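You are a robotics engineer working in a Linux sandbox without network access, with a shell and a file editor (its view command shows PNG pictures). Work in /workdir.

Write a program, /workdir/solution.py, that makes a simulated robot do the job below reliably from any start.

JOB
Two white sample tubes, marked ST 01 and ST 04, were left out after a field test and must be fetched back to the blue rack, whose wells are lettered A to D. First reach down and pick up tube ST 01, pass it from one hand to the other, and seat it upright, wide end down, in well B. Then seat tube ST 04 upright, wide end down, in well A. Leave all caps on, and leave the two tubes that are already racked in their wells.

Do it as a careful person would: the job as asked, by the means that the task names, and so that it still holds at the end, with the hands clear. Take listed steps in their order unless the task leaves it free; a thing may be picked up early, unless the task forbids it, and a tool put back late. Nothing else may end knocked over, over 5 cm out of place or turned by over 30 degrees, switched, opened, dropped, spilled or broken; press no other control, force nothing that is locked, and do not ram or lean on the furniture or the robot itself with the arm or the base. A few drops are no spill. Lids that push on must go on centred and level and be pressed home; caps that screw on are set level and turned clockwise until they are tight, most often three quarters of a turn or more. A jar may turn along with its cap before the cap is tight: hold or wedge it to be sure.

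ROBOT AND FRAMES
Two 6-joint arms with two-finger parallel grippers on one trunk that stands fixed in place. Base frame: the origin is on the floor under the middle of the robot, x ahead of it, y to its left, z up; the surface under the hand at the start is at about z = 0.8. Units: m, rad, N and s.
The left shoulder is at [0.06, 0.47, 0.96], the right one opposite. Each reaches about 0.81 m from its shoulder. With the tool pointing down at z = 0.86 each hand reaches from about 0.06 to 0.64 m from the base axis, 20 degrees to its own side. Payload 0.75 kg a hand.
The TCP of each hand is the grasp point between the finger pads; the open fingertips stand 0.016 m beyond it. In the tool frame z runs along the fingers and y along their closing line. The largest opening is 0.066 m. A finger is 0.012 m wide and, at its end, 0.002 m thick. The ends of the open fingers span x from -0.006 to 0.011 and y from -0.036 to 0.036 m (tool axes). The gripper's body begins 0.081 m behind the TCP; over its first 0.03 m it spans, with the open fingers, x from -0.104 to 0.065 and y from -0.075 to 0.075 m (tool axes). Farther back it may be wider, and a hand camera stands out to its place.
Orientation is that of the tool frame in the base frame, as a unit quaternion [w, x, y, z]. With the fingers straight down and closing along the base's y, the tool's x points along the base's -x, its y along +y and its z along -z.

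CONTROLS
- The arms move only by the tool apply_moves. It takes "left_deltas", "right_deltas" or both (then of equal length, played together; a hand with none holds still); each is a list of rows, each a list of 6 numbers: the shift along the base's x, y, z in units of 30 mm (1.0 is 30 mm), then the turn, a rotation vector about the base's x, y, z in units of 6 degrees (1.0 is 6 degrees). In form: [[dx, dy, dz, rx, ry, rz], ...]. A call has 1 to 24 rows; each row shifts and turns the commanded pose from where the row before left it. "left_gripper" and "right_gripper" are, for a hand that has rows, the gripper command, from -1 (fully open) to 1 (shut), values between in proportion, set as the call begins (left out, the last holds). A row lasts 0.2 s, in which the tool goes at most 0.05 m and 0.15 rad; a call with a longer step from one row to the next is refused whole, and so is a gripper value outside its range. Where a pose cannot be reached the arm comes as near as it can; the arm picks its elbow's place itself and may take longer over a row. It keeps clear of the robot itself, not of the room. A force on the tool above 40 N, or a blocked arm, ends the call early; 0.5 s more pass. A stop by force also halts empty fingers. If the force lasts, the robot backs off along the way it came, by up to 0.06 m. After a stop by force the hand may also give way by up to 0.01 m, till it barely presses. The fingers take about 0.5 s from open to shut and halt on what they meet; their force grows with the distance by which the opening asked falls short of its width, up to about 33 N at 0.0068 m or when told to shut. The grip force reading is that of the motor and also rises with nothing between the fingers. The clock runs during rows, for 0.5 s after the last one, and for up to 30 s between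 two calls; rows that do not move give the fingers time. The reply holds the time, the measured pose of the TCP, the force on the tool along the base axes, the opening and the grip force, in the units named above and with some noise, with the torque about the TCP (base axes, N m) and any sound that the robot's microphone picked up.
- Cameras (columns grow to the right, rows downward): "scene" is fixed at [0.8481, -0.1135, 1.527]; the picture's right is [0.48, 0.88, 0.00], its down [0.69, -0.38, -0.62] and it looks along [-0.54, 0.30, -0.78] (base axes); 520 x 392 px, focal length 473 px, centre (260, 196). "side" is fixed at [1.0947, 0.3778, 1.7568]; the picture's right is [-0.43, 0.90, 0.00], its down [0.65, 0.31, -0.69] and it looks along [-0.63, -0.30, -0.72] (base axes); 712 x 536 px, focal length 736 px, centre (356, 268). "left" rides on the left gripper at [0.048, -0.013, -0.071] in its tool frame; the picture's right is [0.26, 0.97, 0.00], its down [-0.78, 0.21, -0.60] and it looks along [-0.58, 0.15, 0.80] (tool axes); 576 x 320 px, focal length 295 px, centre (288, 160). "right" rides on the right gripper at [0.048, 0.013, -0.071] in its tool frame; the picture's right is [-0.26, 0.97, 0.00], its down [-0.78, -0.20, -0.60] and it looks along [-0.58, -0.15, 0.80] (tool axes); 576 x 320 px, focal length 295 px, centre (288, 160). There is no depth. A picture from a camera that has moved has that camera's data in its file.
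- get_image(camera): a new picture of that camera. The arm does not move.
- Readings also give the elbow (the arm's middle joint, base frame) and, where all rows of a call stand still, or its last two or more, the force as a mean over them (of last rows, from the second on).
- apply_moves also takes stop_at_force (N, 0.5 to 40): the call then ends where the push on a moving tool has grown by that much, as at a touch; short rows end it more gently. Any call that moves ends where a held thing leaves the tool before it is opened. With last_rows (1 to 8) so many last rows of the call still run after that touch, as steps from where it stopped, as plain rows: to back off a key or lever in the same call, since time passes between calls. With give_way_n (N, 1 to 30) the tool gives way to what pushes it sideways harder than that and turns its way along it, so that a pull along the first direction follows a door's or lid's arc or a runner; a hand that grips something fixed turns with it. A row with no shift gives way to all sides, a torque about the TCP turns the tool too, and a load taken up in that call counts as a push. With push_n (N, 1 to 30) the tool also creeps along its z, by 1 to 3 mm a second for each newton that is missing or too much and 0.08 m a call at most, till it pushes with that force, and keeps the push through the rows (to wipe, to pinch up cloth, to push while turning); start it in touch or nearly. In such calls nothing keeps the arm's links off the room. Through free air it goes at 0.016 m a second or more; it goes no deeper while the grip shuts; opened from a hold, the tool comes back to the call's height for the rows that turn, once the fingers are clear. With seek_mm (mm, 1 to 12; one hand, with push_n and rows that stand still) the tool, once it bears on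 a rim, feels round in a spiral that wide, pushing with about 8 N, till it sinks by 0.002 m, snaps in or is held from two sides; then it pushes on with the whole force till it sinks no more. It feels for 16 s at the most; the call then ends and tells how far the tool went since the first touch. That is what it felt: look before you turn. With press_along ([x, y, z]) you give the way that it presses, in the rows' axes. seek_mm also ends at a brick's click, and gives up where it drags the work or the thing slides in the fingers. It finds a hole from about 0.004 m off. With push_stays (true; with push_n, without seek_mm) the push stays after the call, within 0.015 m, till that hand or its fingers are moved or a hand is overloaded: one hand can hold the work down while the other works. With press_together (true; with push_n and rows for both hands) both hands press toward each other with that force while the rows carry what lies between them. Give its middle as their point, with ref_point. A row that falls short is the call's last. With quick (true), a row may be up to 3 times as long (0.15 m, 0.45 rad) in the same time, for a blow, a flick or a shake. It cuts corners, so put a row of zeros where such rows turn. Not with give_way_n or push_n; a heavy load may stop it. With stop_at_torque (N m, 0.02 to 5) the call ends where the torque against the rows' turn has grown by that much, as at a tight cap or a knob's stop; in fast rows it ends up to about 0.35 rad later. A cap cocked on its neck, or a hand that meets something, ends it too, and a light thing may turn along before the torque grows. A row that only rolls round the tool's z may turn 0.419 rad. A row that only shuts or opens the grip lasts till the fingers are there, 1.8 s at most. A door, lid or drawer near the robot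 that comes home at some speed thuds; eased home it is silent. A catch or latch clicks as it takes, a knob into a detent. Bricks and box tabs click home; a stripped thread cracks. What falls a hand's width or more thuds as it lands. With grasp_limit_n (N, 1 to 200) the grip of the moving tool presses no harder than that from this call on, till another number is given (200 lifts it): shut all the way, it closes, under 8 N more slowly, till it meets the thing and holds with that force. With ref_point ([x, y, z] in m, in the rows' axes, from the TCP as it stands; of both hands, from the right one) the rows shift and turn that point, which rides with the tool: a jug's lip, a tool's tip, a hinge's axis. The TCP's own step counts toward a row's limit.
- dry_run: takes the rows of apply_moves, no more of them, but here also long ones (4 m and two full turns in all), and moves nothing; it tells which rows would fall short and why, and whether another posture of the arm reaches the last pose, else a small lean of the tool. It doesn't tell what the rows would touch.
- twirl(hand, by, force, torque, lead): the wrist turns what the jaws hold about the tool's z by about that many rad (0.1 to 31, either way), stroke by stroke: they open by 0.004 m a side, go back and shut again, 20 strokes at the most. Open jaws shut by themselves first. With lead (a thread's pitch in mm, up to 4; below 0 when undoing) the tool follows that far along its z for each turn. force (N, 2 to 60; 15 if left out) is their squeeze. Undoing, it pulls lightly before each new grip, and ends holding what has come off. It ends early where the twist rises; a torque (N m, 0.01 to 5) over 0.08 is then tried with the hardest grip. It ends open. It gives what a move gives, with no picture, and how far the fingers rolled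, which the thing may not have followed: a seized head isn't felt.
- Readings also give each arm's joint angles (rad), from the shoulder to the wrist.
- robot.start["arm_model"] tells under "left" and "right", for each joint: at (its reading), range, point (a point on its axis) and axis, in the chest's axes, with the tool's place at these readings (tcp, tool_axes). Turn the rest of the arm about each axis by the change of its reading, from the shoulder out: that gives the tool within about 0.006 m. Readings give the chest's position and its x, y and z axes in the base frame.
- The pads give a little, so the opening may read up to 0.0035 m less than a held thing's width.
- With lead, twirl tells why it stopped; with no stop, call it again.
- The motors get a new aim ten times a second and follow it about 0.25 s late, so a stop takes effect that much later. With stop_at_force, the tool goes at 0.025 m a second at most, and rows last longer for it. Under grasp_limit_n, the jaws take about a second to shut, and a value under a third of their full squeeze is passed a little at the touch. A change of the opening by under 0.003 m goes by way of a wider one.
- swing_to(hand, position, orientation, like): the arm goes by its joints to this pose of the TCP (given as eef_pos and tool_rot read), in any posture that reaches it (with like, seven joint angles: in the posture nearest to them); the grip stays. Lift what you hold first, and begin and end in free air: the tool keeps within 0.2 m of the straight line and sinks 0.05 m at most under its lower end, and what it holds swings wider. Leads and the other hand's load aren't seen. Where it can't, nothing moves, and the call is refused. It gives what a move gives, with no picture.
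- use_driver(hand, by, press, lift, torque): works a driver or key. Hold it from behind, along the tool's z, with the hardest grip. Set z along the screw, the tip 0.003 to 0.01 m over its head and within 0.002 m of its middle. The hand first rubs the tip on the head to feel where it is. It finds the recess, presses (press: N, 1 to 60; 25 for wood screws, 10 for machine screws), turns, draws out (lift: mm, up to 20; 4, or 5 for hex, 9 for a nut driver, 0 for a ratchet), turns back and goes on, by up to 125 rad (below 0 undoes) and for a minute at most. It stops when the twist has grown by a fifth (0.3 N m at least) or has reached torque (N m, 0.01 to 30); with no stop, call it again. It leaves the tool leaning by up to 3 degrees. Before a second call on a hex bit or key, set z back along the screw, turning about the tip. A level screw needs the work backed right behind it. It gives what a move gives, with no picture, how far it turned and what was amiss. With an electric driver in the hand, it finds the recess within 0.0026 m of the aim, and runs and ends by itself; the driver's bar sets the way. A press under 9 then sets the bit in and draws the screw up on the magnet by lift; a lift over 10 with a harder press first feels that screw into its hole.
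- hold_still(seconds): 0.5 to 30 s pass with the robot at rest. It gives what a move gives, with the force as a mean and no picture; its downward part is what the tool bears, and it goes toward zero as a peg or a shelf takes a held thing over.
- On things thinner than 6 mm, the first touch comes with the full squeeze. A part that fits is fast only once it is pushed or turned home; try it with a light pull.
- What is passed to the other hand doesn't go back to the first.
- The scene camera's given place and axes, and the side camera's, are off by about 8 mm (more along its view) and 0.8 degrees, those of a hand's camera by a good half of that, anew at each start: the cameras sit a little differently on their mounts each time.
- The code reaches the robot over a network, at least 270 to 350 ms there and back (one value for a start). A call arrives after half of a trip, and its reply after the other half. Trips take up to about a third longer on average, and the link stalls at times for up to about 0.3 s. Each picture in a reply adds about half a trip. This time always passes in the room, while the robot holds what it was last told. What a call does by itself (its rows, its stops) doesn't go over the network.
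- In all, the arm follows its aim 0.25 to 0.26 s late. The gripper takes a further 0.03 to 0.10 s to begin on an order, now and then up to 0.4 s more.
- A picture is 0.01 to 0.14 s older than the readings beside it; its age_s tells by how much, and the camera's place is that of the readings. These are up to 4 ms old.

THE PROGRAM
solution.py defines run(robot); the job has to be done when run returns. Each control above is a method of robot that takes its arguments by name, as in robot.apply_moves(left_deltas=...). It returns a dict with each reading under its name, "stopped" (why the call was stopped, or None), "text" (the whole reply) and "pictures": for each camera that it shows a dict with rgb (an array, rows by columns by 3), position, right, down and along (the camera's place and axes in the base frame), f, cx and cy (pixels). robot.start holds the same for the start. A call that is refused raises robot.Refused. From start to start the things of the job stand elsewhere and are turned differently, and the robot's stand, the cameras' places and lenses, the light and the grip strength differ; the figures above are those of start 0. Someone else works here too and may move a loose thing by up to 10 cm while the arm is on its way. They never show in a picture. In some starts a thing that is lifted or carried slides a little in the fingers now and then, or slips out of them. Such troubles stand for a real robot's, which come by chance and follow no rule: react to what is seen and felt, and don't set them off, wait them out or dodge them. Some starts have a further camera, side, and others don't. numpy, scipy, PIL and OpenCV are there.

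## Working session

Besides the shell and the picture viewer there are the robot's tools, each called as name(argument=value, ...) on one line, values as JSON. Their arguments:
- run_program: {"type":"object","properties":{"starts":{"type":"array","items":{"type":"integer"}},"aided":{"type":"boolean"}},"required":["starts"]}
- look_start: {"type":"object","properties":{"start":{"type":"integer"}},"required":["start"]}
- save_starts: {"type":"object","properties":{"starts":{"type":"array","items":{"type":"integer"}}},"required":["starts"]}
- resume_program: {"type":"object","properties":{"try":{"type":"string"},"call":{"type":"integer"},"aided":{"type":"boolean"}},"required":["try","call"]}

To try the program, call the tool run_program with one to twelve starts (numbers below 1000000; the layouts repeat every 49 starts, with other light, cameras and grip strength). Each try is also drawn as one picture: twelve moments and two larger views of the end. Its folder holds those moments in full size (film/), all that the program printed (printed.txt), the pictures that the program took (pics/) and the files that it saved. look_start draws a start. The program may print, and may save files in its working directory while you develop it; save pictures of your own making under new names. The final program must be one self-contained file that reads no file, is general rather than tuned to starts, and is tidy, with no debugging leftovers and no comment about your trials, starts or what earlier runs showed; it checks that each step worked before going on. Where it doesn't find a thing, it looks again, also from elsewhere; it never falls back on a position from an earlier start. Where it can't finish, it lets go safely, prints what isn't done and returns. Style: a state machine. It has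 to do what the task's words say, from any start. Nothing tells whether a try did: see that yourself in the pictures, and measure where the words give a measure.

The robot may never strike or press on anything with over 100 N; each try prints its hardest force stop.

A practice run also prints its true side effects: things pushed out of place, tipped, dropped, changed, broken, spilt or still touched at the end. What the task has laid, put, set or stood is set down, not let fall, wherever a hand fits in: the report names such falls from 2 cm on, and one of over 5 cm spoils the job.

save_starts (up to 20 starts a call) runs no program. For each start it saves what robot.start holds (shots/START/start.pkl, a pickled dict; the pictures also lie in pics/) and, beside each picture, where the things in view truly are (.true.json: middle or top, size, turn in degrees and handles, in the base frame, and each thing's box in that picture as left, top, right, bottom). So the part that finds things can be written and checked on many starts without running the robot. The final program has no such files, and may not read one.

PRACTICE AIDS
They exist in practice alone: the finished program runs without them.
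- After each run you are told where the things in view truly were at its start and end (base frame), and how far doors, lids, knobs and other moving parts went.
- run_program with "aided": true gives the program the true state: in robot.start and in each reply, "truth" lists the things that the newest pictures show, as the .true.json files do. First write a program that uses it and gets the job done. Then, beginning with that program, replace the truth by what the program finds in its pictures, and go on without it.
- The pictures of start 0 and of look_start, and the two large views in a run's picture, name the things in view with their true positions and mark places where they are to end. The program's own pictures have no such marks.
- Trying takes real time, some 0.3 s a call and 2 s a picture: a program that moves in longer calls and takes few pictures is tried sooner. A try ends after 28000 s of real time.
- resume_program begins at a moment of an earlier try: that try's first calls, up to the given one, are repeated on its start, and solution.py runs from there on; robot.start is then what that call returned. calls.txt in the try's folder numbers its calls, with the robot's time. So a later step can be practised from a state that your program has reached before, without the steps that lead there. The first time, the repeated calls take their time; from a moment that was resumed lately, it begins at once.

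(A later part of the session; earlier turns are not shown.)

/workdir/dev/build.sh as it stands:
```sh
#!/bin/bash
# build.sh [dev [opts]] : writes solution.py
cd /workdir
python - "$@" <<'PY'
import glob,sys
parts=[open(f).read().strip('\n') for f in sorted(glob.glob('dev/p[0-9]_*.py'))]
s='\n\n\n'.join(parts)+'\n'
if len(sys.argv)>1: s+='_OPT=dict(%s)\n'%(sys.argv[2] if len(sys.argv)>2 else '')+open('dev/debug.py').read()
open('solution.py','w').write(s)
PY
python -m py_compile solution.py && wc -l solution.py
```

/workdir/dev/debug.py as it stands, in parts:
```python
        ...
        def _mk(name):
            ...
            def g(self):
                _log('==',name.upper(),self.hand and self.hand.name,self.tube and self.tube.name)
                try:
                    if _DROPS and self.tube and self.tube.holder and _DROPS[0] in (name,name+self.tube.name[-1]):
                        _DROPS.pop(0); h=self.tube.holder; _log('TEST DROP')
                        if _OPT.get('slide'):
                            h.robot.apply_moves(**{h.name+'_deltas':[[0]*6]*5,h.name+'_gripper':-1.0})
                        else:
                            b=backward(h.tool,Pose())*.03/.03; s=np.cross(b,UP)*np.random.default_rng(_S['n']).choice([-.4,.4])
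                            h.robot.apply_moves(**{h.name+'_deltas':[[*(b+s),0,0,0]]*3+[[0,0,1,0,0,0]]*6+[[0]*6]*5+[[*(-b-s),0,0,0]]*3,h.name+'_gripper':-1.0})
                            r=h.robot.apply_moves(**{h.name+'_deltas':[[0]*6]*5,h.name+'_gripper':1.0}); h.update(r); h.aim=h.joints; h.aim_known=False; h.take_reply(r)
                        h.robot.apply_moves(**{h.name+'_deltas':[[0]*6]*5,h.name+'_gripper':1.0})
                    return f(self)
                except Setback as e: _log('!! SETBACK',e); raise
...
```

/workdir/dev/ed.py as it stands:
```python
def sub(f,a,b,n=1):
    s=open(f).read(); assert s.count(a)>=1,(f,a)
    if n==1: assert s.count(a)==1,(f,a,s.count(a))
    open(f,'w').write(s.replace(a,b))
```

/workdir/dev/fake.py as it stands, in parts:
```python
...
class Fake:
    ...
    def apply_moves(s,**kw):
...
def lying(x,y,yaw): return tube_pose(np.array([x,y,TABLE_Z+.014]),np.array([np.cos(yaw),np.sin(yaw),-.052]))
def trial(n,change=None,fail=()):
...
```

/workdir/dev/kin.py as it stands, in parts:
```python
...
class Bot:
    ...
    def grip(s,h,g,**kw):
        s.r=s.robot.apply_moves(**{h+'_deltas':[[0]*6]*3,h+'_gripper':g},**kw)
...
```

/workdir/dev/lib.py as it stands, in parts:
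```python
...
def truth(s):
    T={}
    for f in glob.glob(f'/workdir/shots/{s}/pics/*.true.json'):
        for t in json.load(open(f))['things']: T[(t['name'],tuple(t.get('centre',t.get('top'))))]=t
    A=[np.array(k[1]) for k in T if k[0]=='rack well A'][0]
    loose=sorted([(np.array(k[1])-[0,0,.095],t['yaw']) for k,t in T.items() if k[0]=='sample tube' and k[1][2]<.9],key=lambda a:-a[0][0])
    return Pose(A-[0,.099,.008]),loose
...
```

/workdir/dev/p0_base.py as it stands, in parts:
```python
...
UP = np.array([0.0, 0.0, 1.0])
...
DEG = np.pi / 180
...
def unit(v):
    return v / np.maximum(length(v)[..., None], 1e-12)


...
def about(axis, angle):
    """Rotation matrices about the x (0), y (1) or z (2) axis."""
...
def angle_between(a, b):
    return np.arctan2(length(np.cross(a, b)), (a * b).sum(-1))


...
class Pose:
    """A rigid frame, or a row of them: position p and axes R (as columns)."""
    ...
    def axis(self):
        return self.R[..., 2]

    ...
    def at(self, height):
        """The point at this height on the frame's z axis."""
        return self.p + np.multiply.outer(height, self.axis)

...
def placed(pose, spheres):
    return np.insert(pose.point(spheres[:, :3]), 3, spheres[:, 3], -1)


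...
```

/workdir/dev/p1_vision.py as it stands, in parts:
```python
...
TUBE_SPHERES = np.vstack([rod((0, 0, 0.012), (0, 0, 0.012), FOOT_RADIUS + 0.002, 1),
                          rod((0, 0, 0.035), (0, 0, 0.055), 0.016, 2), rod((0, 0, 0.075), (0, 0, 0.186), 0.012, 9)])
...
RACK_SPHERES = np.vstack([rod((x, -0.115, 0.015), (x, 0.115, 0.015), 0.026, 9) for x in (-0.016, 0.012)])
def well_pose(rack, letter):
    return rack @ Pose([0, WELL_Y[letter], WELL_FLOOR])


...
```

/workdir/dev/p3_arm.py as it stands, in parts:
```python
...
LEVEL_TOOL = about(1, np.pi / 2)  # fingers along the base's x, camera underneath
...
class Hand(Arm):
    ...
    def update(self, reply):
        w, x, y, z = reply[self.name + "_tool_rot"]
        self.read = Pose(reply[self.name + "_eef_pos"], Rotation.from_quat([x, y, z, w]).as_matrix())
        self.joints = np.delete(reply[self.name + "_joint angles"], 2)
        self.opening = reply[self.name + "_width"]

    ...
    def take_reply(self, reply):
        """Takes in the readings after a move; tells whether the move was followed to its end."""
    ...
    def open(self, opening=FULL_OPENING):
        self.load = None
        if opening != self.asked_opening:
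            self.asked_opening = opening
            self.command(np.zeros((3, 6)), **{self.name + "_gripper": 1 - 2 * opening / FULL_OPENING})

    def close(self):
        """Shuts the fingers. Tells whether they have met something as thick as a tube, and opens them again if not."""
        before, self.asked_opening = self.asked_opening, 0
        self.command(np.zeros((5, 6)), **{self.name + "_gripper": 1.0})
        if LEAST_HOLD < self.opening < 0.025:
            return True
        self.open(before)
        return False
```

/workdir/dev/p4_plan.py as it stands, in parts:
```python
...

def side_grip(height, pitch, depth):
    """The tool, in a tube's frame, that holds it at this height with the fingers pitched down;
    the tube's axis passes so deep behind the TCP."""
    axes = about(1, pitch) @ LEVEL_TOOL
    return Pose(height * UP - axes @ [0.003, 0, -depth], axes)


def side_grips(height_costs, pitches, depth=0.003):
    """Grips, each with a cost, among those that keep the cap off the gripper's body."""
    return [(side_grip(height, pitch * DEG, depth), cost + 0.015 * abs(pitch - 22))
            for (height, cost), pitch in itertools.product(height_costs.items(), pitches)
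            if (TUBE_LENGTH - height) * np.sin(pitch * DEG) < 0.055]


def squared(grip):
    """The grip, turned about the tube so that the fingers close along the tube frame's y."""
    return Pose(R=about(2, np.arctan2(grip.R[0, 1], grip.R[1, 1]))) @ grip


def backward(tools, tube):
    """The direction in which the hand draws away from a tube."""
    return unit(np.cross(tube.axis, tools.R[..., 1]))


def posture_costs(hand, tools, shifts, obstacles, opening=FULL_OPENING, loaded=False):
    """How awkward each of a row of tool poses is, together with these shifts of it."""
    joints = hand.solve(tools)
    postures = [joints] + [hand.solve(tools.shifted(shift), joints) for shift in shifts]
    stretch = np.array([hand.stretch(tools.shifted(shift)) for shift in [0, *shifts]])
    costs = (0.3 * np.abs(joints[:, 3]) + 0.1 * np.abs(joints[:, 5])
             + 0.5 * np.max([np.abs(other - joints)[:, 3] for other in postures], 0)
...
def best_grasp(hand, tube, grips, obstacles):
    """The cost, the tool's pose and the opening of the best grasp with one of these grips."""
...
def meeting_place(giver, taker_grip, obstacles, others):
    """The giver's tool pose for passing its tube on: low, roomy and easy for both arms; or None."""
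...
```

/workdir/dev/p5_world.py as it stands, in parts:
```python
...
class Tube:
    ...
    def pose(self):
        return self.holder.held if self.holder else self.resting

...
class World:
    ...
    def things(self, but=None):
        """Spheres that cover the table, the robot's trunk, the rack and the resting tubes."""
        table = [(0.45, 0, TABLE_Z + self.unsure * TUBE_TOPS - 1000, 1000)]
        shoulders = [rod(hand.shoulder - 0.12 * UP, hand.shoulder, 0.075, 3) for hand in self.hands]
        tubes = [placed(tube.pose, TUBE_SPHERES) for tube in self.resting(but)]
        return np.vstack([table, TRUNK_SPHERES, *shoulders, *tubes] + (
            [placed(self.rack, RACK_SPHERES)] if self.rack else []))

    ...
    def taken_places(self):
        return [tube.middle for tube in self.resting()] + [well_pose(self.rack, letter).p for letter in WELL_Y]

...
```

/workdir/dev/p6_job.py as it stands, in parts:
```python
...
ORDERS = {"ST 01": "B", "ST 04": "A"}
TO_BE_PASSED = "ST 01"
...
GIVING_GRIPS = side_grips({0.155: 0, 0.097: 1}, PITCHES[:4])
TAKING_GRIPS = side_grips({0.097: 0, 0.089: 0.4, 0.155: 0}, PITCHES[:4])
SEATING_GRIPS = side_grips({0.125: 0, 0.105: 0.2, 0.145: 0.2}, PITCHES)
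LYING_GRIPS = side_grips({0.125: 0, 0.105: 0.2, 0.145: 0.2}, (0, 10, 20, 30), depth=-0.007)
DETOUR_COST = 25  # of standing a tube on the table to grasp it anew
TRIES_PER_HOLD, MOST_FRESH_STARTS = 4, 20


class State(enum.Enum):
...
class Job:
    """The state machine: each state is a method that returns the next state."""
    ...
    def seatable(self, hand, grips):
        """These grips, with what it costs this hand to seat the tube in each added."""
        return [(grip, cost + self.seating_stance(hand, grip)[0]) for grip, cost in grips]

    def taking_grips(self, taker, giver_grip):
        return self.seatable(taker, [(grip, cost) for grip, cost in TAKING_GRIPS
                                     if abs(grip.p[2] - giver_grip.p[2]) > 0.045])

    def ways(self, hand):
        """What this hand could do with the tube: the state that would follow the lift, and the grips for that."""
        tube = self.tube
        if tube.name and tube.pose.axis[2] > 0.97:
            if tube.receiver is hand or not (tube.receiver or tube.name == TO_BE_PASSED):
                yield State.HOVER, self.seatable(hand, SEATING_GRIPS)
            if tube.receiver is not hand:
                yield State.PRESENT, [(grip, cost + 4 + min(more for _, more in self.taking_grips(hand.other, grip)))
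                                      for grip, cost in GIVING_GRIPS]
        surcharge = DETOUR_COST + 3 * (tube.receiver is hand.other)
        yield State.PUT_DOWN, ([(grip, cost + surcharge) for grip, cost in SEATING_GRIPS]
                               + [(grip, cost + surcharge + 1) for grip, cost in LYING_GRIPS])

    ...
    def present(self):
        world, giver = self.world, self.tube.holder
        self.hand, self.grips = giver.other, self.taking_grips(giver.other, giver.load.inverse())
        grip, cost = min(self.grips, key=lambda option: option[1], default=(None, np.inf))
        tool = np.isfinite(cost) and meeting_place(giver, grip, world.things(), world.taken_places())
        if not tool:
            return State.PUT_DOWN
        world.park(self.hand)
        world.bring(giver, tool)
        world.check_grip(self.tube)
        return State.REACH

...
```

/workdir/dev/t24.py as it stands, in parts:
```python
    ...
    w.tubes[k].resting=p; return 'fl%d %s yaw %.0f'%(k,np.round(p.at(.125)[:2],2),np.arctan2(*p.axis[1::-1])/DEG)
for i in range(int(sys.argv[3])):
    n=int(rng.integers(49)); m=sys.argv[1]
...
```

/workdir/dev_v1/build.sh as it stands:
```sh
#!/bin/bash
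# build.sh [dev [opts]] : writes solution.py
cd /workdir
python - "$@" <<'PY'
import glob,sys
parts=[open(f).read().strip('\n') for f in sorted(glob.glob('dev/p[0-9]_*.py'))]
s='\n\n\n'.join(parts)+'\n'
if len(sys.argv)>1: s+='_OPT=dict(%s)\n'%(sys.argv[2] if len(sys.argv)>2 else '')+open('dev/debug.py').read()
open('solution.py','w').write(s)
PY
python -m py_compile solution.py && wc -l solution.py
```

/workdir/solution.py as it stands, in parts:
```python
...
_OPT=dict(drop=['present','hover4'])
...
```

```bash
cd /workdir/dev; cp p4_plan.py old/p4_plan_027.py; cp p6_job.py old/p6_job_027.py; cp p3_arm.py old/p3_arm_027.py; python - <<'E'
from ed import sub
sub('p4_plan.py','''def squared(grip):
    """The grip, turned about the tube so that the fingers close along the tube frame's y."""
    return Pose(R=about(2, np.arctan2(grip.R[0, 1], grip.R[1, 1]))) @ grip


def backward(tools, tube):
    """The direction in which the hand draws away from a tube."""
    return unit(np.cross(tube.axis, tools.R[..., 1]))
''','''def backward(tools, tube):
    """The direction in which the hand draws away from a tube."""
    square = unit(np.cross(tube.axis, tools.R[..., 1]))
    return np.where((square * tools.axis).sum(-1, keepdims=True) > 0, -square, square)


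def squared(grip):
    """The grip, turned about the tube so that the hand comes along the tube frame's x."""
    x, y, _ = -backward(grip, Pose())
    return Pose(R=about(2, -np.arctan2(y, x))) @ grip
''')
E
cat > t48.py <<'E'
from fake import *
rng=np.random.default_rng(1); res=[]
def rolled(h,p,d=-.007):
    axes=about(1,p*DEG)@LEVEL_TOOL@about(2,np.pi); return Pose(h*UP-axes@[.003,0,-d],axes)
SETS=dict(old=LYING_GRIPS,more=side_grips({.155:0,.105:0,.125:0},(30,40),depth=-.007),collarR=[(rolled(.058,p),0) for p in(-20,-30,-40)],shaftR=[(rolled(.097,p),0) for p in(-20,-30,-40)],collarU=side_grips({.058:0},(-30,-40,-50),depth=-.007))
for i in range(150):
    n=int(rng.integers(49)); f=Fake(n); j=Job(f); w=j.world; w.rack,loose=truth(n); w.unsure=False
    for t,(p,_),nm in zip(w.tubes,loose,ORDERS): t.resting=Pose(p); t.name=nm; t.lost=False
    for t,l in zip(w.racked,'CD'): t.resting=well_pose(w.rack,l); t.lost=False
    a=rng.uniform(-np.pi,np.pi); t=w.tubes[0]; c=t.pose.p[:2]+rng.normal(0,.015,2)+.15*np.array([np.cos(a),np.sin(a)]); p=lying(*c,a); s=placed(p,TUBE_SPHERES)
    o=np.vstack([placed(w.rack,RACK_SPHERES),placed(w.tubes[1].pose,TUBE_SPHERES)])
    if (cdist(s[:,:3],o[:,:3])-o[:,3]-s[:,3:]).min()<0: continue
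    t.resting=p
    r=[min(float(best_grasp(h,p,g,w.things(t))[0]) for h in w.hands) for g in SETS.values()]; res.append(r)
    if not np.isfinite(r[0]): print(n,np.round(p.at(.095)[:2],2),'rel %.0f'%(angle_between(p.axis*[1,1,0],(p.p-w.hands[0].shoulder)*[1,1,0])/DEG),np.round(r,1).tolist())
F=np.isfinite(res); print(len(F),dict(zip(SETS,(F|F[:,:1]).mean(0).round(2))),F.any(1).mean(),F[:,:3].any(1).mean())
E
python t48.py
```

```text
25 [0.62 0.15] rel 44 [inf, inf, 2.4, 2.8, 3.3]
12 [0.76 0.25] rel 40 [inf, inf, 5.5, inf, 5.0]
20 [0.65 0.19] rel 45 [inf, inf, 2.6, 2.8, 3.4]
6 [0.66 0.24] rel 5 [inf, inf, 2.4, 2.8, 2.9]
3 [0.71 0.1 ] rel 28 [inf, inf, 5.7, inf, 5.0]
7 [0.7  0.31] rel 66 [inf, inf, 3.1, 4.0, 4.3]
29 [0.69 0.23] rel 28 [inf, inf, 2.4, 3.1, 3.3]
41 [0.63 0.13] rel 57 [inf, inf, 2.8, 3.7, 3.9]
43 [0.68 0.15] rel 24 [inf, inf, 2.7, 4.1, 3.7]
7 [0.72 0.27] rel 55 [inf, inf, 3.6, 5.9, 4.6]
40 [0.64 0.22] rel 25 [inf, inf, 2.4, 2.6, 3.1]
36 [0.69 0.24] rel 20 [inf, inf, 2.4, 2.7, 3.2]
8 [0.71 0.14] rel 1 [inf, inf, 4.2, inf, 3.1]
13 [0.67 0.14] rel 50 [inf, inf, 3.4, 5.8, 4.4]
12 [0.72 0.13] rel 20 [inf, inf, 3.9, inf, 4.1]
28 [0.8  0.28] rel 51 [inf, inf, inf, inf, inf]
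22 [0.65 0.12] rel 21 [inf, inf, 2.4, 3.4, 3.3]
5 [0.67 0.18] rel 48 [inf, inf, 2.7, 3.9, 3.8]
27 [0.74 0.36] rel 6 [inf, inf, 2.3, 3.6, 3.1]
3 [0.71 0.15] rel 33 [inf, inf, 3.6, inf, 4.1]
44 [0.63 0.31] rel 30 [inf, inf, 2.4, 2.6, 3.1]
37 [0.69 0.08] rel 4 [inf, inf, 4.7, inf, 3.7]
47 [0.65 0.25] rel 74 [inf, inf, 2.9, 3.4, 4.0]
22 [0.68 0.13] rel 24 [inf, inf, 3.0, 4.3, 3.8]
18 [0.74 0.4 ] rel 33 [inf, inf, 2.5, 3.5, 3.4]
29 [0.59 0.11] rel 49 [inf, inf, 2.4, 2.8, 3.3]
3 [0.69 0.17] rel 42 [inf, inf, 3.0, 4.4, 3.9]
30 [0.73 0.13] rel 10 [inf, inf, 4.4, inf, 4.4]
12 [0.69 0.31] rel 76 [inf, inf, 3.9, 5.4, 5.0]
18 [0.74 0.32] rel 1 [inf, inf, 2.9, 4.7, 3.0]
23 [0.6  0.26] rel 9 [inf, inf, 2.4, 2.6, 3.0]
42 [0.68 0.37] rel 61 [inf, inf, 2.3, 2.8, 3.5]
21 [0.71 0.26] rel 44 [inf, inf, 2.8, 3.9, 3.7]
28 [0.76 0.19] rel 22 [inf, inf, 5.9, inf, 5.0]
22 [0.65 0.22] rel 61 [inf, inf, 3.4, 3.3, 3.7]
5 [0.73 0.19] rel 30 [inf, inf, 3.6, inf, 4.1]
13 [0.61 0.03] rel 45 [inf, inf, 3.5, 6.3, 4.2]
8 [0.74 0.22] rel 32 [inf, inf, 3.5, inf, 4.0]
46 [0.72 0.29] rel 24 [inf, inf, 2.4, 3.5, 3.3]
44 [0.62 0.27] rel 17 [inf, inf, 2.4, 2.6, 3.1]
32 [0.67 0.41] rel 61 [inf, inf, 2.4, 2.7, 3.3]
45 [0.64 0.13] rel 26 [inf, inf, 2.4, 2.9, 3.3]
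36 [0.68 0.41] rel 53 [inf, inf, 2.4, 2.6, 3.2]
18 [0.74 0.32] rel 4 [inf, inf, 2.6, 4.2, 3.1]
36 [0.68 0.26] rel 18 [inf, inf, 2.4, 2.6, 3.1]
48 [0.7  0.27] rel 7 [inf, inf, 2.3, 3.2, 3.1]
47 [0.68 0.08] rel 4 [inf, inf, 4.3, inf, 3.3]
24 [0.6  0.26] rel 11 [inf, inf, 2.4, 2.6, 3.0]
21 [0.69 0.24] rel 29 [inf, inf, 2.4, 3.0, 3.3]
26 [0.63 0.3 ] rel 8 [inf, inf, 2.4, 2.6, 3.0]
27 [0.69 0.28] rel 25 [inf, inf, 2.4, 2.7, 3.1]
38 [0.45 0.24] rel 113 [inf, inf, 2.2, 5.0, 3.5]
28 [0.78 0.2 ] rel 8 [inf, inf, inf, inf, 4.6]
5 [0.66 0.19] rel 68 [inf, inf, 3.6, 4.4, 4.8]
33 [0.62 0.28] rel 31 [inf, inf, 2.4, 2.5, 3.6]
4 [0.63 0.22] rel 6 [inf, inf, 2.4, 2.7, 2.9]
14 [0.66 0.12] rel 43 [inf, inf, 3.0, 4.3, 3.9]
12 [0.71 0.14] rel 22 [inf, inf, 3.4, inf, 3.8]
23 [0.63 0.32] rel 32 [inf, inf, 2.4, 2.5, 3.1]
138 {'old': np.float64(0.57), 'more': np.float64(0.57), 'collarR': np.float64(0.99), 'shaftR': np.float64(0.9), 'collarU': np.float64(0.99)} 0.9927536231884058 0.9855072463768116
```

```bash
cd /workdir/dev; python - <<'E'
from ed import sub
sub('p4_plan.py','''def side_grip(height, pitch, depth):
    """The tool, in a tube's frame, that holds it at this height with the fingers pitched down;
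    the tube's axis passes so deep behind the TCP."""
    axes = about(1, pitch) @ LEVEL_TOOL
''','''def side_grip(height, pitch, depth, roll=0):
    """The tool, in a tube's frame, that holds it at this height with the fingers pitched down;
    the tube's axis passes so deep behind the TCP."""
    axes = about(1, pitch) @ about(0, roll) @ LEVEL_TOOL
''')
sub('p6_job.py','''DETOUR_COST = 25  # of standing a tube on the table to grasp it anew
''','''DETOUR_COST = 25  # of standing a tube on the table to grasp it anew
# For a tube that lies far off: by its collar, the hand leaning back over its foot.
FAR_GRIPS = [(side_grip(0.058, -pitch * DEG, -0.007, np.pi), DETOUR_COST) for pitch in (20, 30, 40)]
''')
sub('p6_job.py','''        return self.seatable(taker, [(grip, cost) for grip, cost in TAKING_GRIPS
                                     if abs(grip.p[2] - giver_grip.p[2]) > 0.045])
''','''        grips = [(grip, cost) for grip, cost in TAKING_GRIPS if abs(grip.p[2] - giver_grip.p[2]) > 0.045]
        return [(grip, min(cost, DETOUR_COST)) for grip, cost in self.seatable(taker, grips)]
''')
sub('p6_job.py','''        tube = self.tube
        if tube.name and tube.pose.axis[2] > 0.97:
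            if tube.receiver is hand or not (tube.receiver or tube.name == TO_BE_PASSED):
                yield State.HOVER, self.seatable(hand, SEATING_GRIPS)
            if tube.receiver is not hand:
                yield State.PRESENT, [(grip, cost + 4 + min(more for _, more in self.taking_grips(hand.other, grip)))
                                      for grip, cost in GIVING_GRIPS]
''','''        tube, upright = self.tube, self.tube.pose.axis[2] > 0.97
        if tube.name and upright and (tube.receiver is hand or not (tube.receiver or tube.name == TO_BE_PASSED)):
            yield State.HOVER, self.seatable(hand, SEATING_GRIPS)
        if tube.name and not (upright and tube.receiver is hand):
            yield State.PRESENT, [(grip, cost + 4 + min(more for _, more in self.taking_grips(hand.other, grip)))
                                  for grip, cost in (GIVING_GRIPS if upright else FAR_GRIPS)]
''')
sub('p6_job.py','''        grip, cost = min(self.grips, key=lambda option: option[1], default=(None, np.inf))
        tool = np.isfinite(cost) and meeting_place(giver, grip, world.things(), world.taken_places())
''','''        grip, _ = min(self.grips, key=lambda option: option[1], default=(None, None))
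        tool = grip and meeting_place(giver, grip, world.things(), world.taken_places())
''')
sub('p3_arm.py','LEAST_HOLD < self.opening < 0.025','LEAST_HOLD < self.opening < 0.032')
sub('debug.py','''                        else:
                            b=backward''','''                        elif _OPT.get('out'):
                            g=np.random.default_rng(_S['n']); d=unit((h.tool.p-h.shoulder)*[1,1,0]); d=about(2,g.uniform(-1,1)*_OPT['out']*DEG)@d; w=np.cross(UP,d)
                            h.robot.apply_moves(**{h.name+'_deltas':[[0,0,0,*w]]*5+[[0,0,-.5,0,0,0]]*3+[[0]*6]*3})
                            b=backward(h.tool,Pose())
                            h.robot.apply_moves(**{h.name+'_deltas':[[0]*6]*8+[[0,0,.5,*-w]]*5,h.name+'_gripper':-1.0})
                            r=h.robot.apply_moves(**{h.name+'_deltas':[[0]*6]*5,h.name+'_gripper':1.0}); h.update(r); h.aim=h.joints; h.aim_known=False; h.take_reply(r)
                        else:
                            b=backward''')
s=open('t24.py').read()
s=s.replace("for i in range(int(sys.argv[3])):",'''def toppled(w):
    while True:
        k=int(rng.random()<.25); a=rng.uniform(-np.pi,np.pi)*.6; c=w.tubes[0].pose.p[:2]+rng.normal(0,.015,2)+.15*np.array([np.cos(a),np.sin(a)]); p=lying(*c,a); s=placed(p,TUBE_SPHERES)
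        o=np.vstack([placed(w.rack,RACK_SPHERES),placed(w.tubes[1-k].pose,TUBE_SPHERES)])
        if (cdist(s[:,:3],o[:,:3])-o[:,3]-s[:,3:]).min()>0: break
    w.tubes[k].resting=p; return 'tp%d %s yaw %.0f'%(k,np.round(p.at(.095)[:2],2),a/DEG)
for i in range(int(sys.argv[3])):''')+"    if m=='t': trial(n,toppled)\n"
open('t24.py','w').write(s)
E
(timeout 280 python t24.py t 1 10 > f0.txt 2>&1 &); timeout 280 python t24.py t 2 10 > f1.txt 2>&1; sleep 10; cat f0.txt f1.txt | sed 's/obs az[^|]*//g' | cut -c1-300
```

```text
23 tp0 [0.51 0.21] yaw -77 el56 22s rows 849 w35 dq 0.10 fs1 near 40 21 l h108 p0 q3 -3 q4 70 c6 z0.82 | r h157 p22 q3 -67 q4 -41 c119 z0.96 | l h91 p22 q3 59 q4 22 c22 z1.03 | S q3 84 q4 40 c33 st0.55 | l h126 p36 q3 35 q4 106 c111 z0.93 | S q3 57 q4 50 c40 st0.54 
25 tp0 [0.61 0.39] yaw 71 el53 20s rows 877 w39 dq 0.11 fs1 near 55 20 l h108 p0 q3 5 q4 64 c5 z0.82 | l h157 p15 q3 -4 q4 -16 c115 z0.96 | r h91 p22 q3 -91 q4 -42 c23 z0.96 | S q3 -81 q4 53 c23 st0.54 | l h128 p8 q3 42 q4 -58 c73 z0.93 | S q3 -74 q4 -41 c32 st0.55 
4 tp0 [0.63 0.29] yaw 8 el54 11s rows 640 w17 dq 0.09 fs0 near 65 20 l h53 p-20 q3 -11 q4 50 c9 z0.82 | r h157 p22 q3 9 q4 15 c79 z1.11 | S q3 -76 q4 62 c23 st0.53 | l h127 p22 q3 44 q4 109 c98 z0.93 | S q3 78 q4 47 c38 st0.55 
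1 tp0 [0.7  0.14] yaw -10 el55 15s rows 626 w24 dq 0.11 fs0 near 47 20 l h51 p-40 q3 -9 q4 30 c9 z0.82 | r h157 p22 q3 -6 q4 22 c78 z1.18 | S q3 -78 q4 58 c23 st0.51 | l h126 p29 q3 2 q4 -19 c85 z0.93 | S q3 67 q4 37 c36 st0.54 
44 tp0 [0.57 0.42] yaw 54 el50 18s rows 911 w35 dq 0.11 fs1 near 49 21 l h128 p0 q3 4 q4 68 c5 z0.82 | r h157 p22 q3 -1 q4 -21 c111 z0.96 | l h90 p29 q3 13 q4 6 c17 z0.96 | S q3 70 q4 35 c36 st0.55 | l h126 p29 q3 -45 q4 105 c70 z0.93 | S q3 67 q4 54 c40 st0.54 
9 tp0 [0.48 0.28] yaw 100 el59 21s rows 775 w30 dq 0.09 fs1 near 58 20 l h130 p20 q3 31 q4 45 c6 z0.82 | l h157 p22 q3 7 q4 -22 c66 z0.96 | r h91 p22 q3 -97 q4 -59 c22 z0.97 | S q3 -77 q4 65 c23 st0.53 | l h126 p29 q3 6 q4 -19 c107 z0.93 | S q3 67 q4 37 c36 st0.54 
45 tp1 [0.53 0.37] yaw 102 el53 15s rows 823 w31 dq 0.10 fs1 near 24 19 l h157 p22 q3 -5 q4 -19 c101 z0.96 | r h91 p22 q3 -99 q4 -64 c22 z0.95 | S q3 -80 q4 56 c22 st0.54 | l h130 p20 q3 30 q4 50 c6 z0.82 | l h127 p22 q3 5 q4 -21 c93 z0.93 | S q3 76 q4 59 c40 st0.55 
13 tp0 [0.66 0.24] yaw 60 el27 11s rows 700 w22 dq 0.08 fs0 near 32 14 l h53 p-20 q3 -18 q4 72 c7 z0.82 | r h158 p8 q3 10 q4 4 c76 z1.14 | S q3 66 q4 -50 c17 st0.46 | l h127 p22 q3 3 q4 -26 c74 z0.93 | S q3 78 q4 47 c38 st0.55 
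20 tp0 [0.66 0.15] yaw -9 el55 16s rows 650 w22 dq 0.11 fs0 near 44 19 l h51 p-40 q3 -30 q4 33 c10 z0.82 | r h156 p29 q3 -6 q4 21 c76 z1.12 | S q3 -67 q4 57 c23 st0.52 | l h127 p22 q3 -6 q4 -24 c98 z0.93 | S q3 78 q4 47 c38 st0.55 
41 tp0 [0.62 0.38] yaw 68 el36 24s rows 952 w34 dq 0.11 fs1 near 32 21 l h108 p0 q3 4 q4 70 c6 z0.82 | r h157 p22 q3 -51 q4 108 c104 z0.96 | l h91 p22 q3 -1 q4 -16 c22 z0.94 | S q3 72 q4 61 c33 st0.59 | l h127 p22 q3 -5 q4 -27 c98 z0.93 | S q3 76 q4 59 c40 st0.55 
12 tp0 [0.7 0.1] yaw -67 el44 16s rows 715 w25 dq 0.10 fs0 near 40 20 l h51 p-40 q3 22 q4 37 c7 z0.82 | r h157 p22 q3 6 q4 27 c78 z1.21 | S q3 -76 q4 62 c23 st0.53 | l h127 p22 q3 -4 q4 -28 c98 z0.93 | S q3 78 q4 47 c38 st0.55 
9 tp0 [0.65 0.22] yaw 29 el54 12s rows 636 w21 dq 0.09 fs0 near 34 20 l h52 p-30 q3 -26 q4 50 c8 z0.82 | r h157 p22 q3 -8 q4 19 c79 z1.17 | S q3 -76 q4 62 c23 st0.53 | l h126 p29 q3 6 q4 -19 c107 z0.93 | S q3 67 q4 37 c36 st0.54 
32 tp0 [0.65 0.2 ] yaw -68 el49 14s rows 684 w23 dq 0.09 fs0 near 47 20 l h51 p-40 q3 40 q4 50 c10 z0.82 | r h157 p22 q3 -10 q4 10 c78 z1.13 | S q3 -76 q4 62 c23 st0.53 | l h127 p22 q3 -5 q4 -27 c98 z0.93 | S q3 78 q4 47 c38 st0.55 
33 tp0 [0.66 0.32] yaw -39 el46 13s rows 847 w34 dq 0.10 fs0 near 38 17 l h53 p-20 q3 11 q4 53 c9 z0.82 | r h158 p8 q3 8 q4 -17 c76 z1.11 | S q3 80 q4 -49 c20 st0.54 | l h127 p22 q3 -49 q4 108 c98 z0.93 | S q3 79 q4 44 c35 st0.55 
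43 tp0 [0.67 0.25] yaw 39 el54 10s rows 673 w23 dq 0.09 fs0 near 34 15 l h51 p-40 q3 -41 q4 53 c8 z0.82 | r h157 p22 q3 7 q4 22 c78 z1.18 | S q3 -86 q4 44 c18 st0.48 | l h127 p22 q3 -3 q4 -27 c82 z0.93 | S q3 78 q4 47 c38 st0.55 
22 tp0 [0.66 0.21] yaw 20 el54 17s rows 645 w23 dq 0.10 fs0 near 32 20 l h52 p-30 q3 -23 q4 47 c8 z0.82 | r h157 p22 q3 -4 q4 17 c79 z1.16 | S q3 -76 q4 62 c23 st0.53 | l h127 p22 q3 -2 q4 -28 c98 z0.93 | S q3 78 q4 47 c38 st0.55 
19 tp0 [0.61 0.26] yaw 25 el32 20s rows 892 w38 dq 0.11 fs1 near 36 21 l h108 p0 q3 8 q4 78 c5 z0.82 | l h158 p8 q3 7 q4 -17 c54 z0.96 | r h90 p29 q3 68 q4 70 c19 z0.98 | S q3 -66 q4 70 c25 st0.53 | l h128 p8 q3 -53 q4 -63 c73 z0.93 | S q3 -72 q4 -39 c34 st0.55 
4 tp0 [0.66 0.25] yaw 5 el54 11s rows 667 w23 dq 0.09 fs0 near 56 20 l h52 p-30 q3 -19 q4 41 c9 z0.82 | r h157 p22 q3 11 q4 16 c79 z1.12 | S q3 -76 q4 62 c23 st0.53 | l h127 p22 q3 44 q4 109 c98 z0.93 | S q3 78 q4 47 c38 st0.55 
33 tp0 [0.68 0.35] yaw -25 el46 12s rows 841 w30 dq 0.11 fs0 near 32 17 l h53 p-20 q3 5 q4 51 c9 z0.82 | r h158 p8 q3 -3 q4 -20 c76 z1.10 | S q3 80 q4 -49 c20 st0.54 | l h127 p22 q3 -49 q4 108 c98 z0.93 | S q3 79 q4 44 c35 st0.55 
```

```bash
cd /workdir/dev; rm -f ../runs/02[5-7]_*/trk*.pkl; ./build.sh dev "drop=['present'],out=45"
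```

```text
2188 solution.py
```

run_program(starts=[14,20,33,4], aided=true)

```text
start 14: the program ran to its end; ended at 391 s after 252 calls; force stops 0; side effects: none; picture: runs/028_start14/film.png
truly, at the start (base frame, m): sample tube middle [0.61, 0.195, 0.895], turned -163.0 degrees; rack well B top [0.534, -0.082, 0.808], turned -90.0 degrees; sample tube middle [0.437, 0.048, 0.895], turned 19.0 degrees; rack well A top [0.534, -0.016, 0.808], turned -90.0 degrees; tube cap middle [0.437, 0.048, 0.986], turned 19.0 degrees; tube cap middle [0.534, -0.148, 0.995], turned -80.0 degrees; tube cap middle [0.534, -0.214, 0.995], turned -105.0 degrees; sample tube middle [0.534, -0.148, 0.903], turned -80.0 degrees; sample tube middle [0.534, -0.214, 0.903], turned -105.0 degrees; tube cap middle [0.61, 0.195, 0.986], turned -163.0 degrees; blue tube rack middle [0.53, -0.115, 0.819], turned -90.0 degrees; crust crumb middle [0.505, 0.209, 0.804], turned -71.0 degrees; crust crumb middle [0.519, 0.237, 0.804], turned -37.0 degrees; crust crumb middle [0.555, 0.197, 0.803], turned 88.0 degrees; crust crumb middle [0.564, 0.212, 0.803], turned 82.0 degrees; crust crumb middle [0.584, 0.248, 0.804], turned 28.0 degrees
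truly, at the end (base frame, m): sample tube middle [0.534, -0.083, 0.903], turned 42.0 degrees; rack well B top [0.534, -0.082, 0.808], turned -90.0 degrees; sample tube middle [0.534, -0.017, 0.903], turned -13.0 degrees; rack well A top [0.534, -0.016, 0.808], turned -90.0 degrees; tube cap middle [0.534, -0.214, 0.995], turned -105.0 degrees; tube cap middle [0.534, -0.148, 0.995], turned -80.0 degrees; sample tube middle [0.534, -0.214, 0.903], turned -105.0 degrees; tube cap middle [0.534, -0.083, 0.995], turned 42.0 degrees; sample tube middle [0.534, -0.148, 0.903], turned -80.0 degrees; crust crumb middle [0.519, 0.237, 0.804], turned -37.0 degrees; crust crumb middle [0.505, 0.209, 0.804], turned -71.0 degrees; grey rock core middle [0.545, -0.551, 0.809], turned -90.0 degrees; crust crumb middle [0.584, 0.248, 0.804], turned 28.0 degrees; brown rock core middle [0.545, -0.591, 0.809], turned -90.0 degrees; crust crumb middle [0.561, 0.21, 0.803], turned 81.0 degrees; tube cap middle [0.534, -0.017, 0.995], turned -13.0 degrees
truly, parts that move: tester power switch turns from 0 (shut) to 18 (open) degrees: -0 at the start, -0 to -0 on the way, -0 at the end
Could not hold the tube out to the other hand: the tube has left the left hand
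Both tubes are seated in their wells.

start 20: the program ran to its end; ended at 504 s after 303 calls; force stops 0; side effects: none; picture: runs/028_start20/film.png
truly, at the start (base frame, m): sample tube middle [0.541, 0.165, 0.895], turned 103.0 degrees; rack well B top [0.534, -0.082, 0.808], turned -90.0 degrees; sample tube middle [0.442, 0.07, 0.895], turned 126.0 degrees; rack well A top [0.534, -0.016, 0.808], turned -90.0 degrees; tube cap middle [0.442, 0.07, 0.986], turned 126.0 degrees; tube cap middle [0.534, -0.148, 0.995], turned -80.0 degrees; tube cap middle [0.534, -0.214, 0.995], turned -105.0 degrees; sample tube middle [0.534, -0.148, 0.903], turned -80.0 degrees; gravel stone middle [0.487, 0.776, 0.805], turned 44.0 degrees; gravel stone middle [0.497, 0.789, 0.803], turned -33.0 degrees; pebble middle [0.496, 0.813, 0.804], turned -47.0 degrees; gravel stone middle [0.493, 0.839, 0.805], turned -20.0 degrees; sample tube middle [0.534, -0.214, 0.903], turned -105.0 degrees; pebble middle [0.517, 0.793, 0.804], turned -64.0 degrees; gravel stone middle [0.486, 0.866, 0.804], turned 48.0 degrees; crust crumb middle [0.519, 0.706, 0.803], turned -22.0 degrees
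truly, at the end (base frame, m): sample tube middle [0.535, -0.084, 0.903], turned -172.0 degrees; rack well B top [0.534, -0.082, 0.808], turned -90.0 degrees; sample tube middle [0.532, -0.018, 0.903], turned 89.0 degrees; rack well A top [0.534, -0.016, 0.808], turned -90.0 degrees; tube cap middle [0.534, -0.214, 0.995], turned -105.0 degrees; tube cap middle [0.534, -0.148, 0.995], turned -80.0 degrees; sample tube middle [0.534, -0.214, 0.903], turned -105.0 degrees; tube cap middle [0.535, -0.084, 0.995], turned -172.0 degrees; sample tube middle [0.534, -0.148, 0.903], turned -80.0 degrees; grey rock core middle [0.545, -0.551, 0.809], turned -90.0 degrees; brown rock core middle [0.545, -0.591, 0.809], turned -90.0 degrees; tube cap middle [0.532, -0.018, 0.995], turned 89.0 degrees; white core tray middle [0.545, -0.59, 0.806], turned -90.0 degrees; tester power switch middle [0.736, -0.353, 0.891], turned to -0.0 degrees (shut 0.0, open 18.0); cream rock core middle [0.545, -0.631, 0.809], turned -90.0 degrees
truly, parts that move: tester power switch turns from 0 (shut) to 18 (open) degrees: -0 at the start, -0 to -0 on the way, -0 at the end; green test button slides from 0 (shut) to 4 (open) mm: -0 at the start, -0 to -0 on the way, -0 at the end; tester lid turns from 0 (shut) to 100 (open) degrees: -0 at the start, -0 to -0 on the way, -0 at the end
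Could not hold the tube out to the other hand: the tube has left the left hand
Both tubes are seated in their wells.

start 33: the program ran to its end; ended at 457 s after 270 calls; force stops 0; side effects: none; picture: runs/028_start33/film.png
truly, at the start (base frame, m): sample tube middle [0.555, 0.364, 0.895], turned -47.0 degrees; rack well B top [0.584, -0.032, 0.808], turned -90.0 degrees; sample tube middle [0.424, 0.301, 0.895], turned 55.0 degrees; rack well A top [0.584, 0.034, 0.808], turned -90.0 degrees; tube cap middle [0.424, 0.301, 0.986], turned 55.0 degrees; tube cap middle [0.584, -0.098, 0.995], turned -80.0 degrees; sample tube middle [0.584, -0.098, 0.903], turned -80.0 degrees; tube cap middle [0.584, -0.164, 0.995], turned -105.0 degrees; tube cap middle [0.555, 0.364, 0.986], turned -47.0 degrees; sample tube middle [0.584, -0.164, 0.903], turned -105.0 degrees; blue tube rack middle [0.58, -0.065, 0.819], turned -90.0 degrees; crust crumb middle [0.555, 0.259, 0.804], turned -71.0 degrees; crust crumb middle [0.569, 0.287, 0.804], turned -37.0 degrees; crust crumb middle [0.727, 0.091, 0.803], turned 41.0 degrees; crust crumb middle [0.685, 0.209, 0.801], turned 26.0 degrees
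truly, at the end (base frame, m): sample tube middle [0.582, -0.03, 0.903], turned -7.0 degrees; rack well B top [0.583, -0.032, 0.808], turned -90.0 degrees; sample tube middle [0.585, 0.035, 0.903], turned -100.0 degrees; rack well A top [0.583, 0.034, 0.808], turned -90.0 degrees; tube cap middle [0.584, -0.164, 0.995], turned -105.0 degrees; tube cap middle [0.584, -0.098, 0.995], turned -80.0 degrees; sample tube middle [0.584, -0.164, 0.903], turned -105.0 degrees; crust crumb middle [0.569, 0.287, 0.804], turned -37.0 degrees; crust crumb middle [0.555, 0.259, 0.804], turned -71.0 degrees; grey rock core middle [0.595, -0.501, 0.809], turned -90.0 degrees; crust crumb middle [0.564, 0.238, 0.802], turned 149.0 degrees; brown rock core middle [0.595, -0.541, 0.809], turned -90.0 degrees; white core tray middle [0.595, -0.54, 0.806], turned -90.0 degrees; crust crumb middle [0.6, 0.243, 0.803], turned 91.0 degrees; cream rock core middle [0.595, -0.581, 0.809], turned -90.0 degrees; crust crumb middle [0.634, 0.298, 0.804], turned 28.0 degrees
truly, parts that move: tester power switch turns from 0 (shut) to 18 (open) degrees: -0 at the start, -0 to -0 on the way, -0 at the end
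Could not hold the tube out to the other hand: the tube has left the left hand
Both tubes are seated in their wells.

start 4: the program ran to its end; ended at 607 s after 360 calls; force stops 0; side effects: none; picture: runs/028_start4/film.png
truly, at the start (base frame, m): sample tube middle [0.524, 0.271, 0.895], turned -168.0 degrees; rack well B top [0.534, -0.082, 0.808], turned -90.0 degrees; sample tube middle [0.292, 0.188, 0.895], turned 36.0 degrees; rack well A top [0.534, -0.016, 0.808], turned -90.0 degrees; tube cap middle [0.292, 0.188, 0.986], turned 36.0 degrees; tube cap middle [0.524, 0.271, 0.986], turned -168.0 degrees; tube cap middle [0.534, -0.148, 0.995], turned -80.0 degrees; tube cap middle [0.534, -0.214, 0.995], turned -105.0 degrees; sample tube middle [0.534, -0.148, 0.903], turned -80.0 degrees; crust crumb middle [0.519, 0.237, 0.804], turned -37.0 degrees; crust crumb middle [0.505, 0.209, 0.804], turned -71.0 degrees; crust crumb middle [0.554, 0.321, 0.804], turned 0.0 degrees; crust crumb middle [0.557, 0.365, 0.804], turned -38.0 degrees; blue tube rack middle [0.53, -0.115, 0.819], turned -90.0 degrees; sample tube middle [0.534, -0.214, 0.903], turned -105.0 degrees; crust crumb middle [0.564, 0.212, 0.803], turned 82.0 degrees
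truly, at the end (base frame, m): sample tube middle [0.534, -0.082, 0.903], turned -16.0 degrees; rack well B top [0.534, -0.082, 0.808], turned -90.0 degrees; sample tube middle [0.535, -0.017, 0.903], turned 2.0 degrees; rack well A top [0.534, -0.016, 0.808], turned -90.0 degrees; tube cap middle [0.534, -0.214, 0.995], turned -105.0 degrees; tube cap middle [0.534, -0.148, 0.995], turned -80.0 degrees; sample tube middle [0.534, -0.214, 0.903], turned -105.0 degrees; tube cap middle [0.534, -0.082, 0.995], turned -16.0 degrees; sample tube middle [0.534, -0.148, 0.903], turned -80.0 degrees; crust crumb middle [0.519, 0.237, 0.804], turned -37.0 degrees; crust crumb middle [0.505, 0.209, 0.804], turned -71.0 degrees; grey rock core middle [0.545, -0.551, 0.809], turned -90.0 degrees; crust crumb middle [0.584, 0.248, 0.804], turned 28.0 degrees; brown rock core middle [0.545, -0.591, 0.809], turned -90.0 degrees; crust crumb middle [0.564, 0.212, 0.803], turned 82.0 degrees; crust crumb middle [0.555, 0.197, 0.803], turned 88.0 degrees
Could not hold the tube out to the other hand: the tube has left the left hand
Both tubes are seated in their wells.
```

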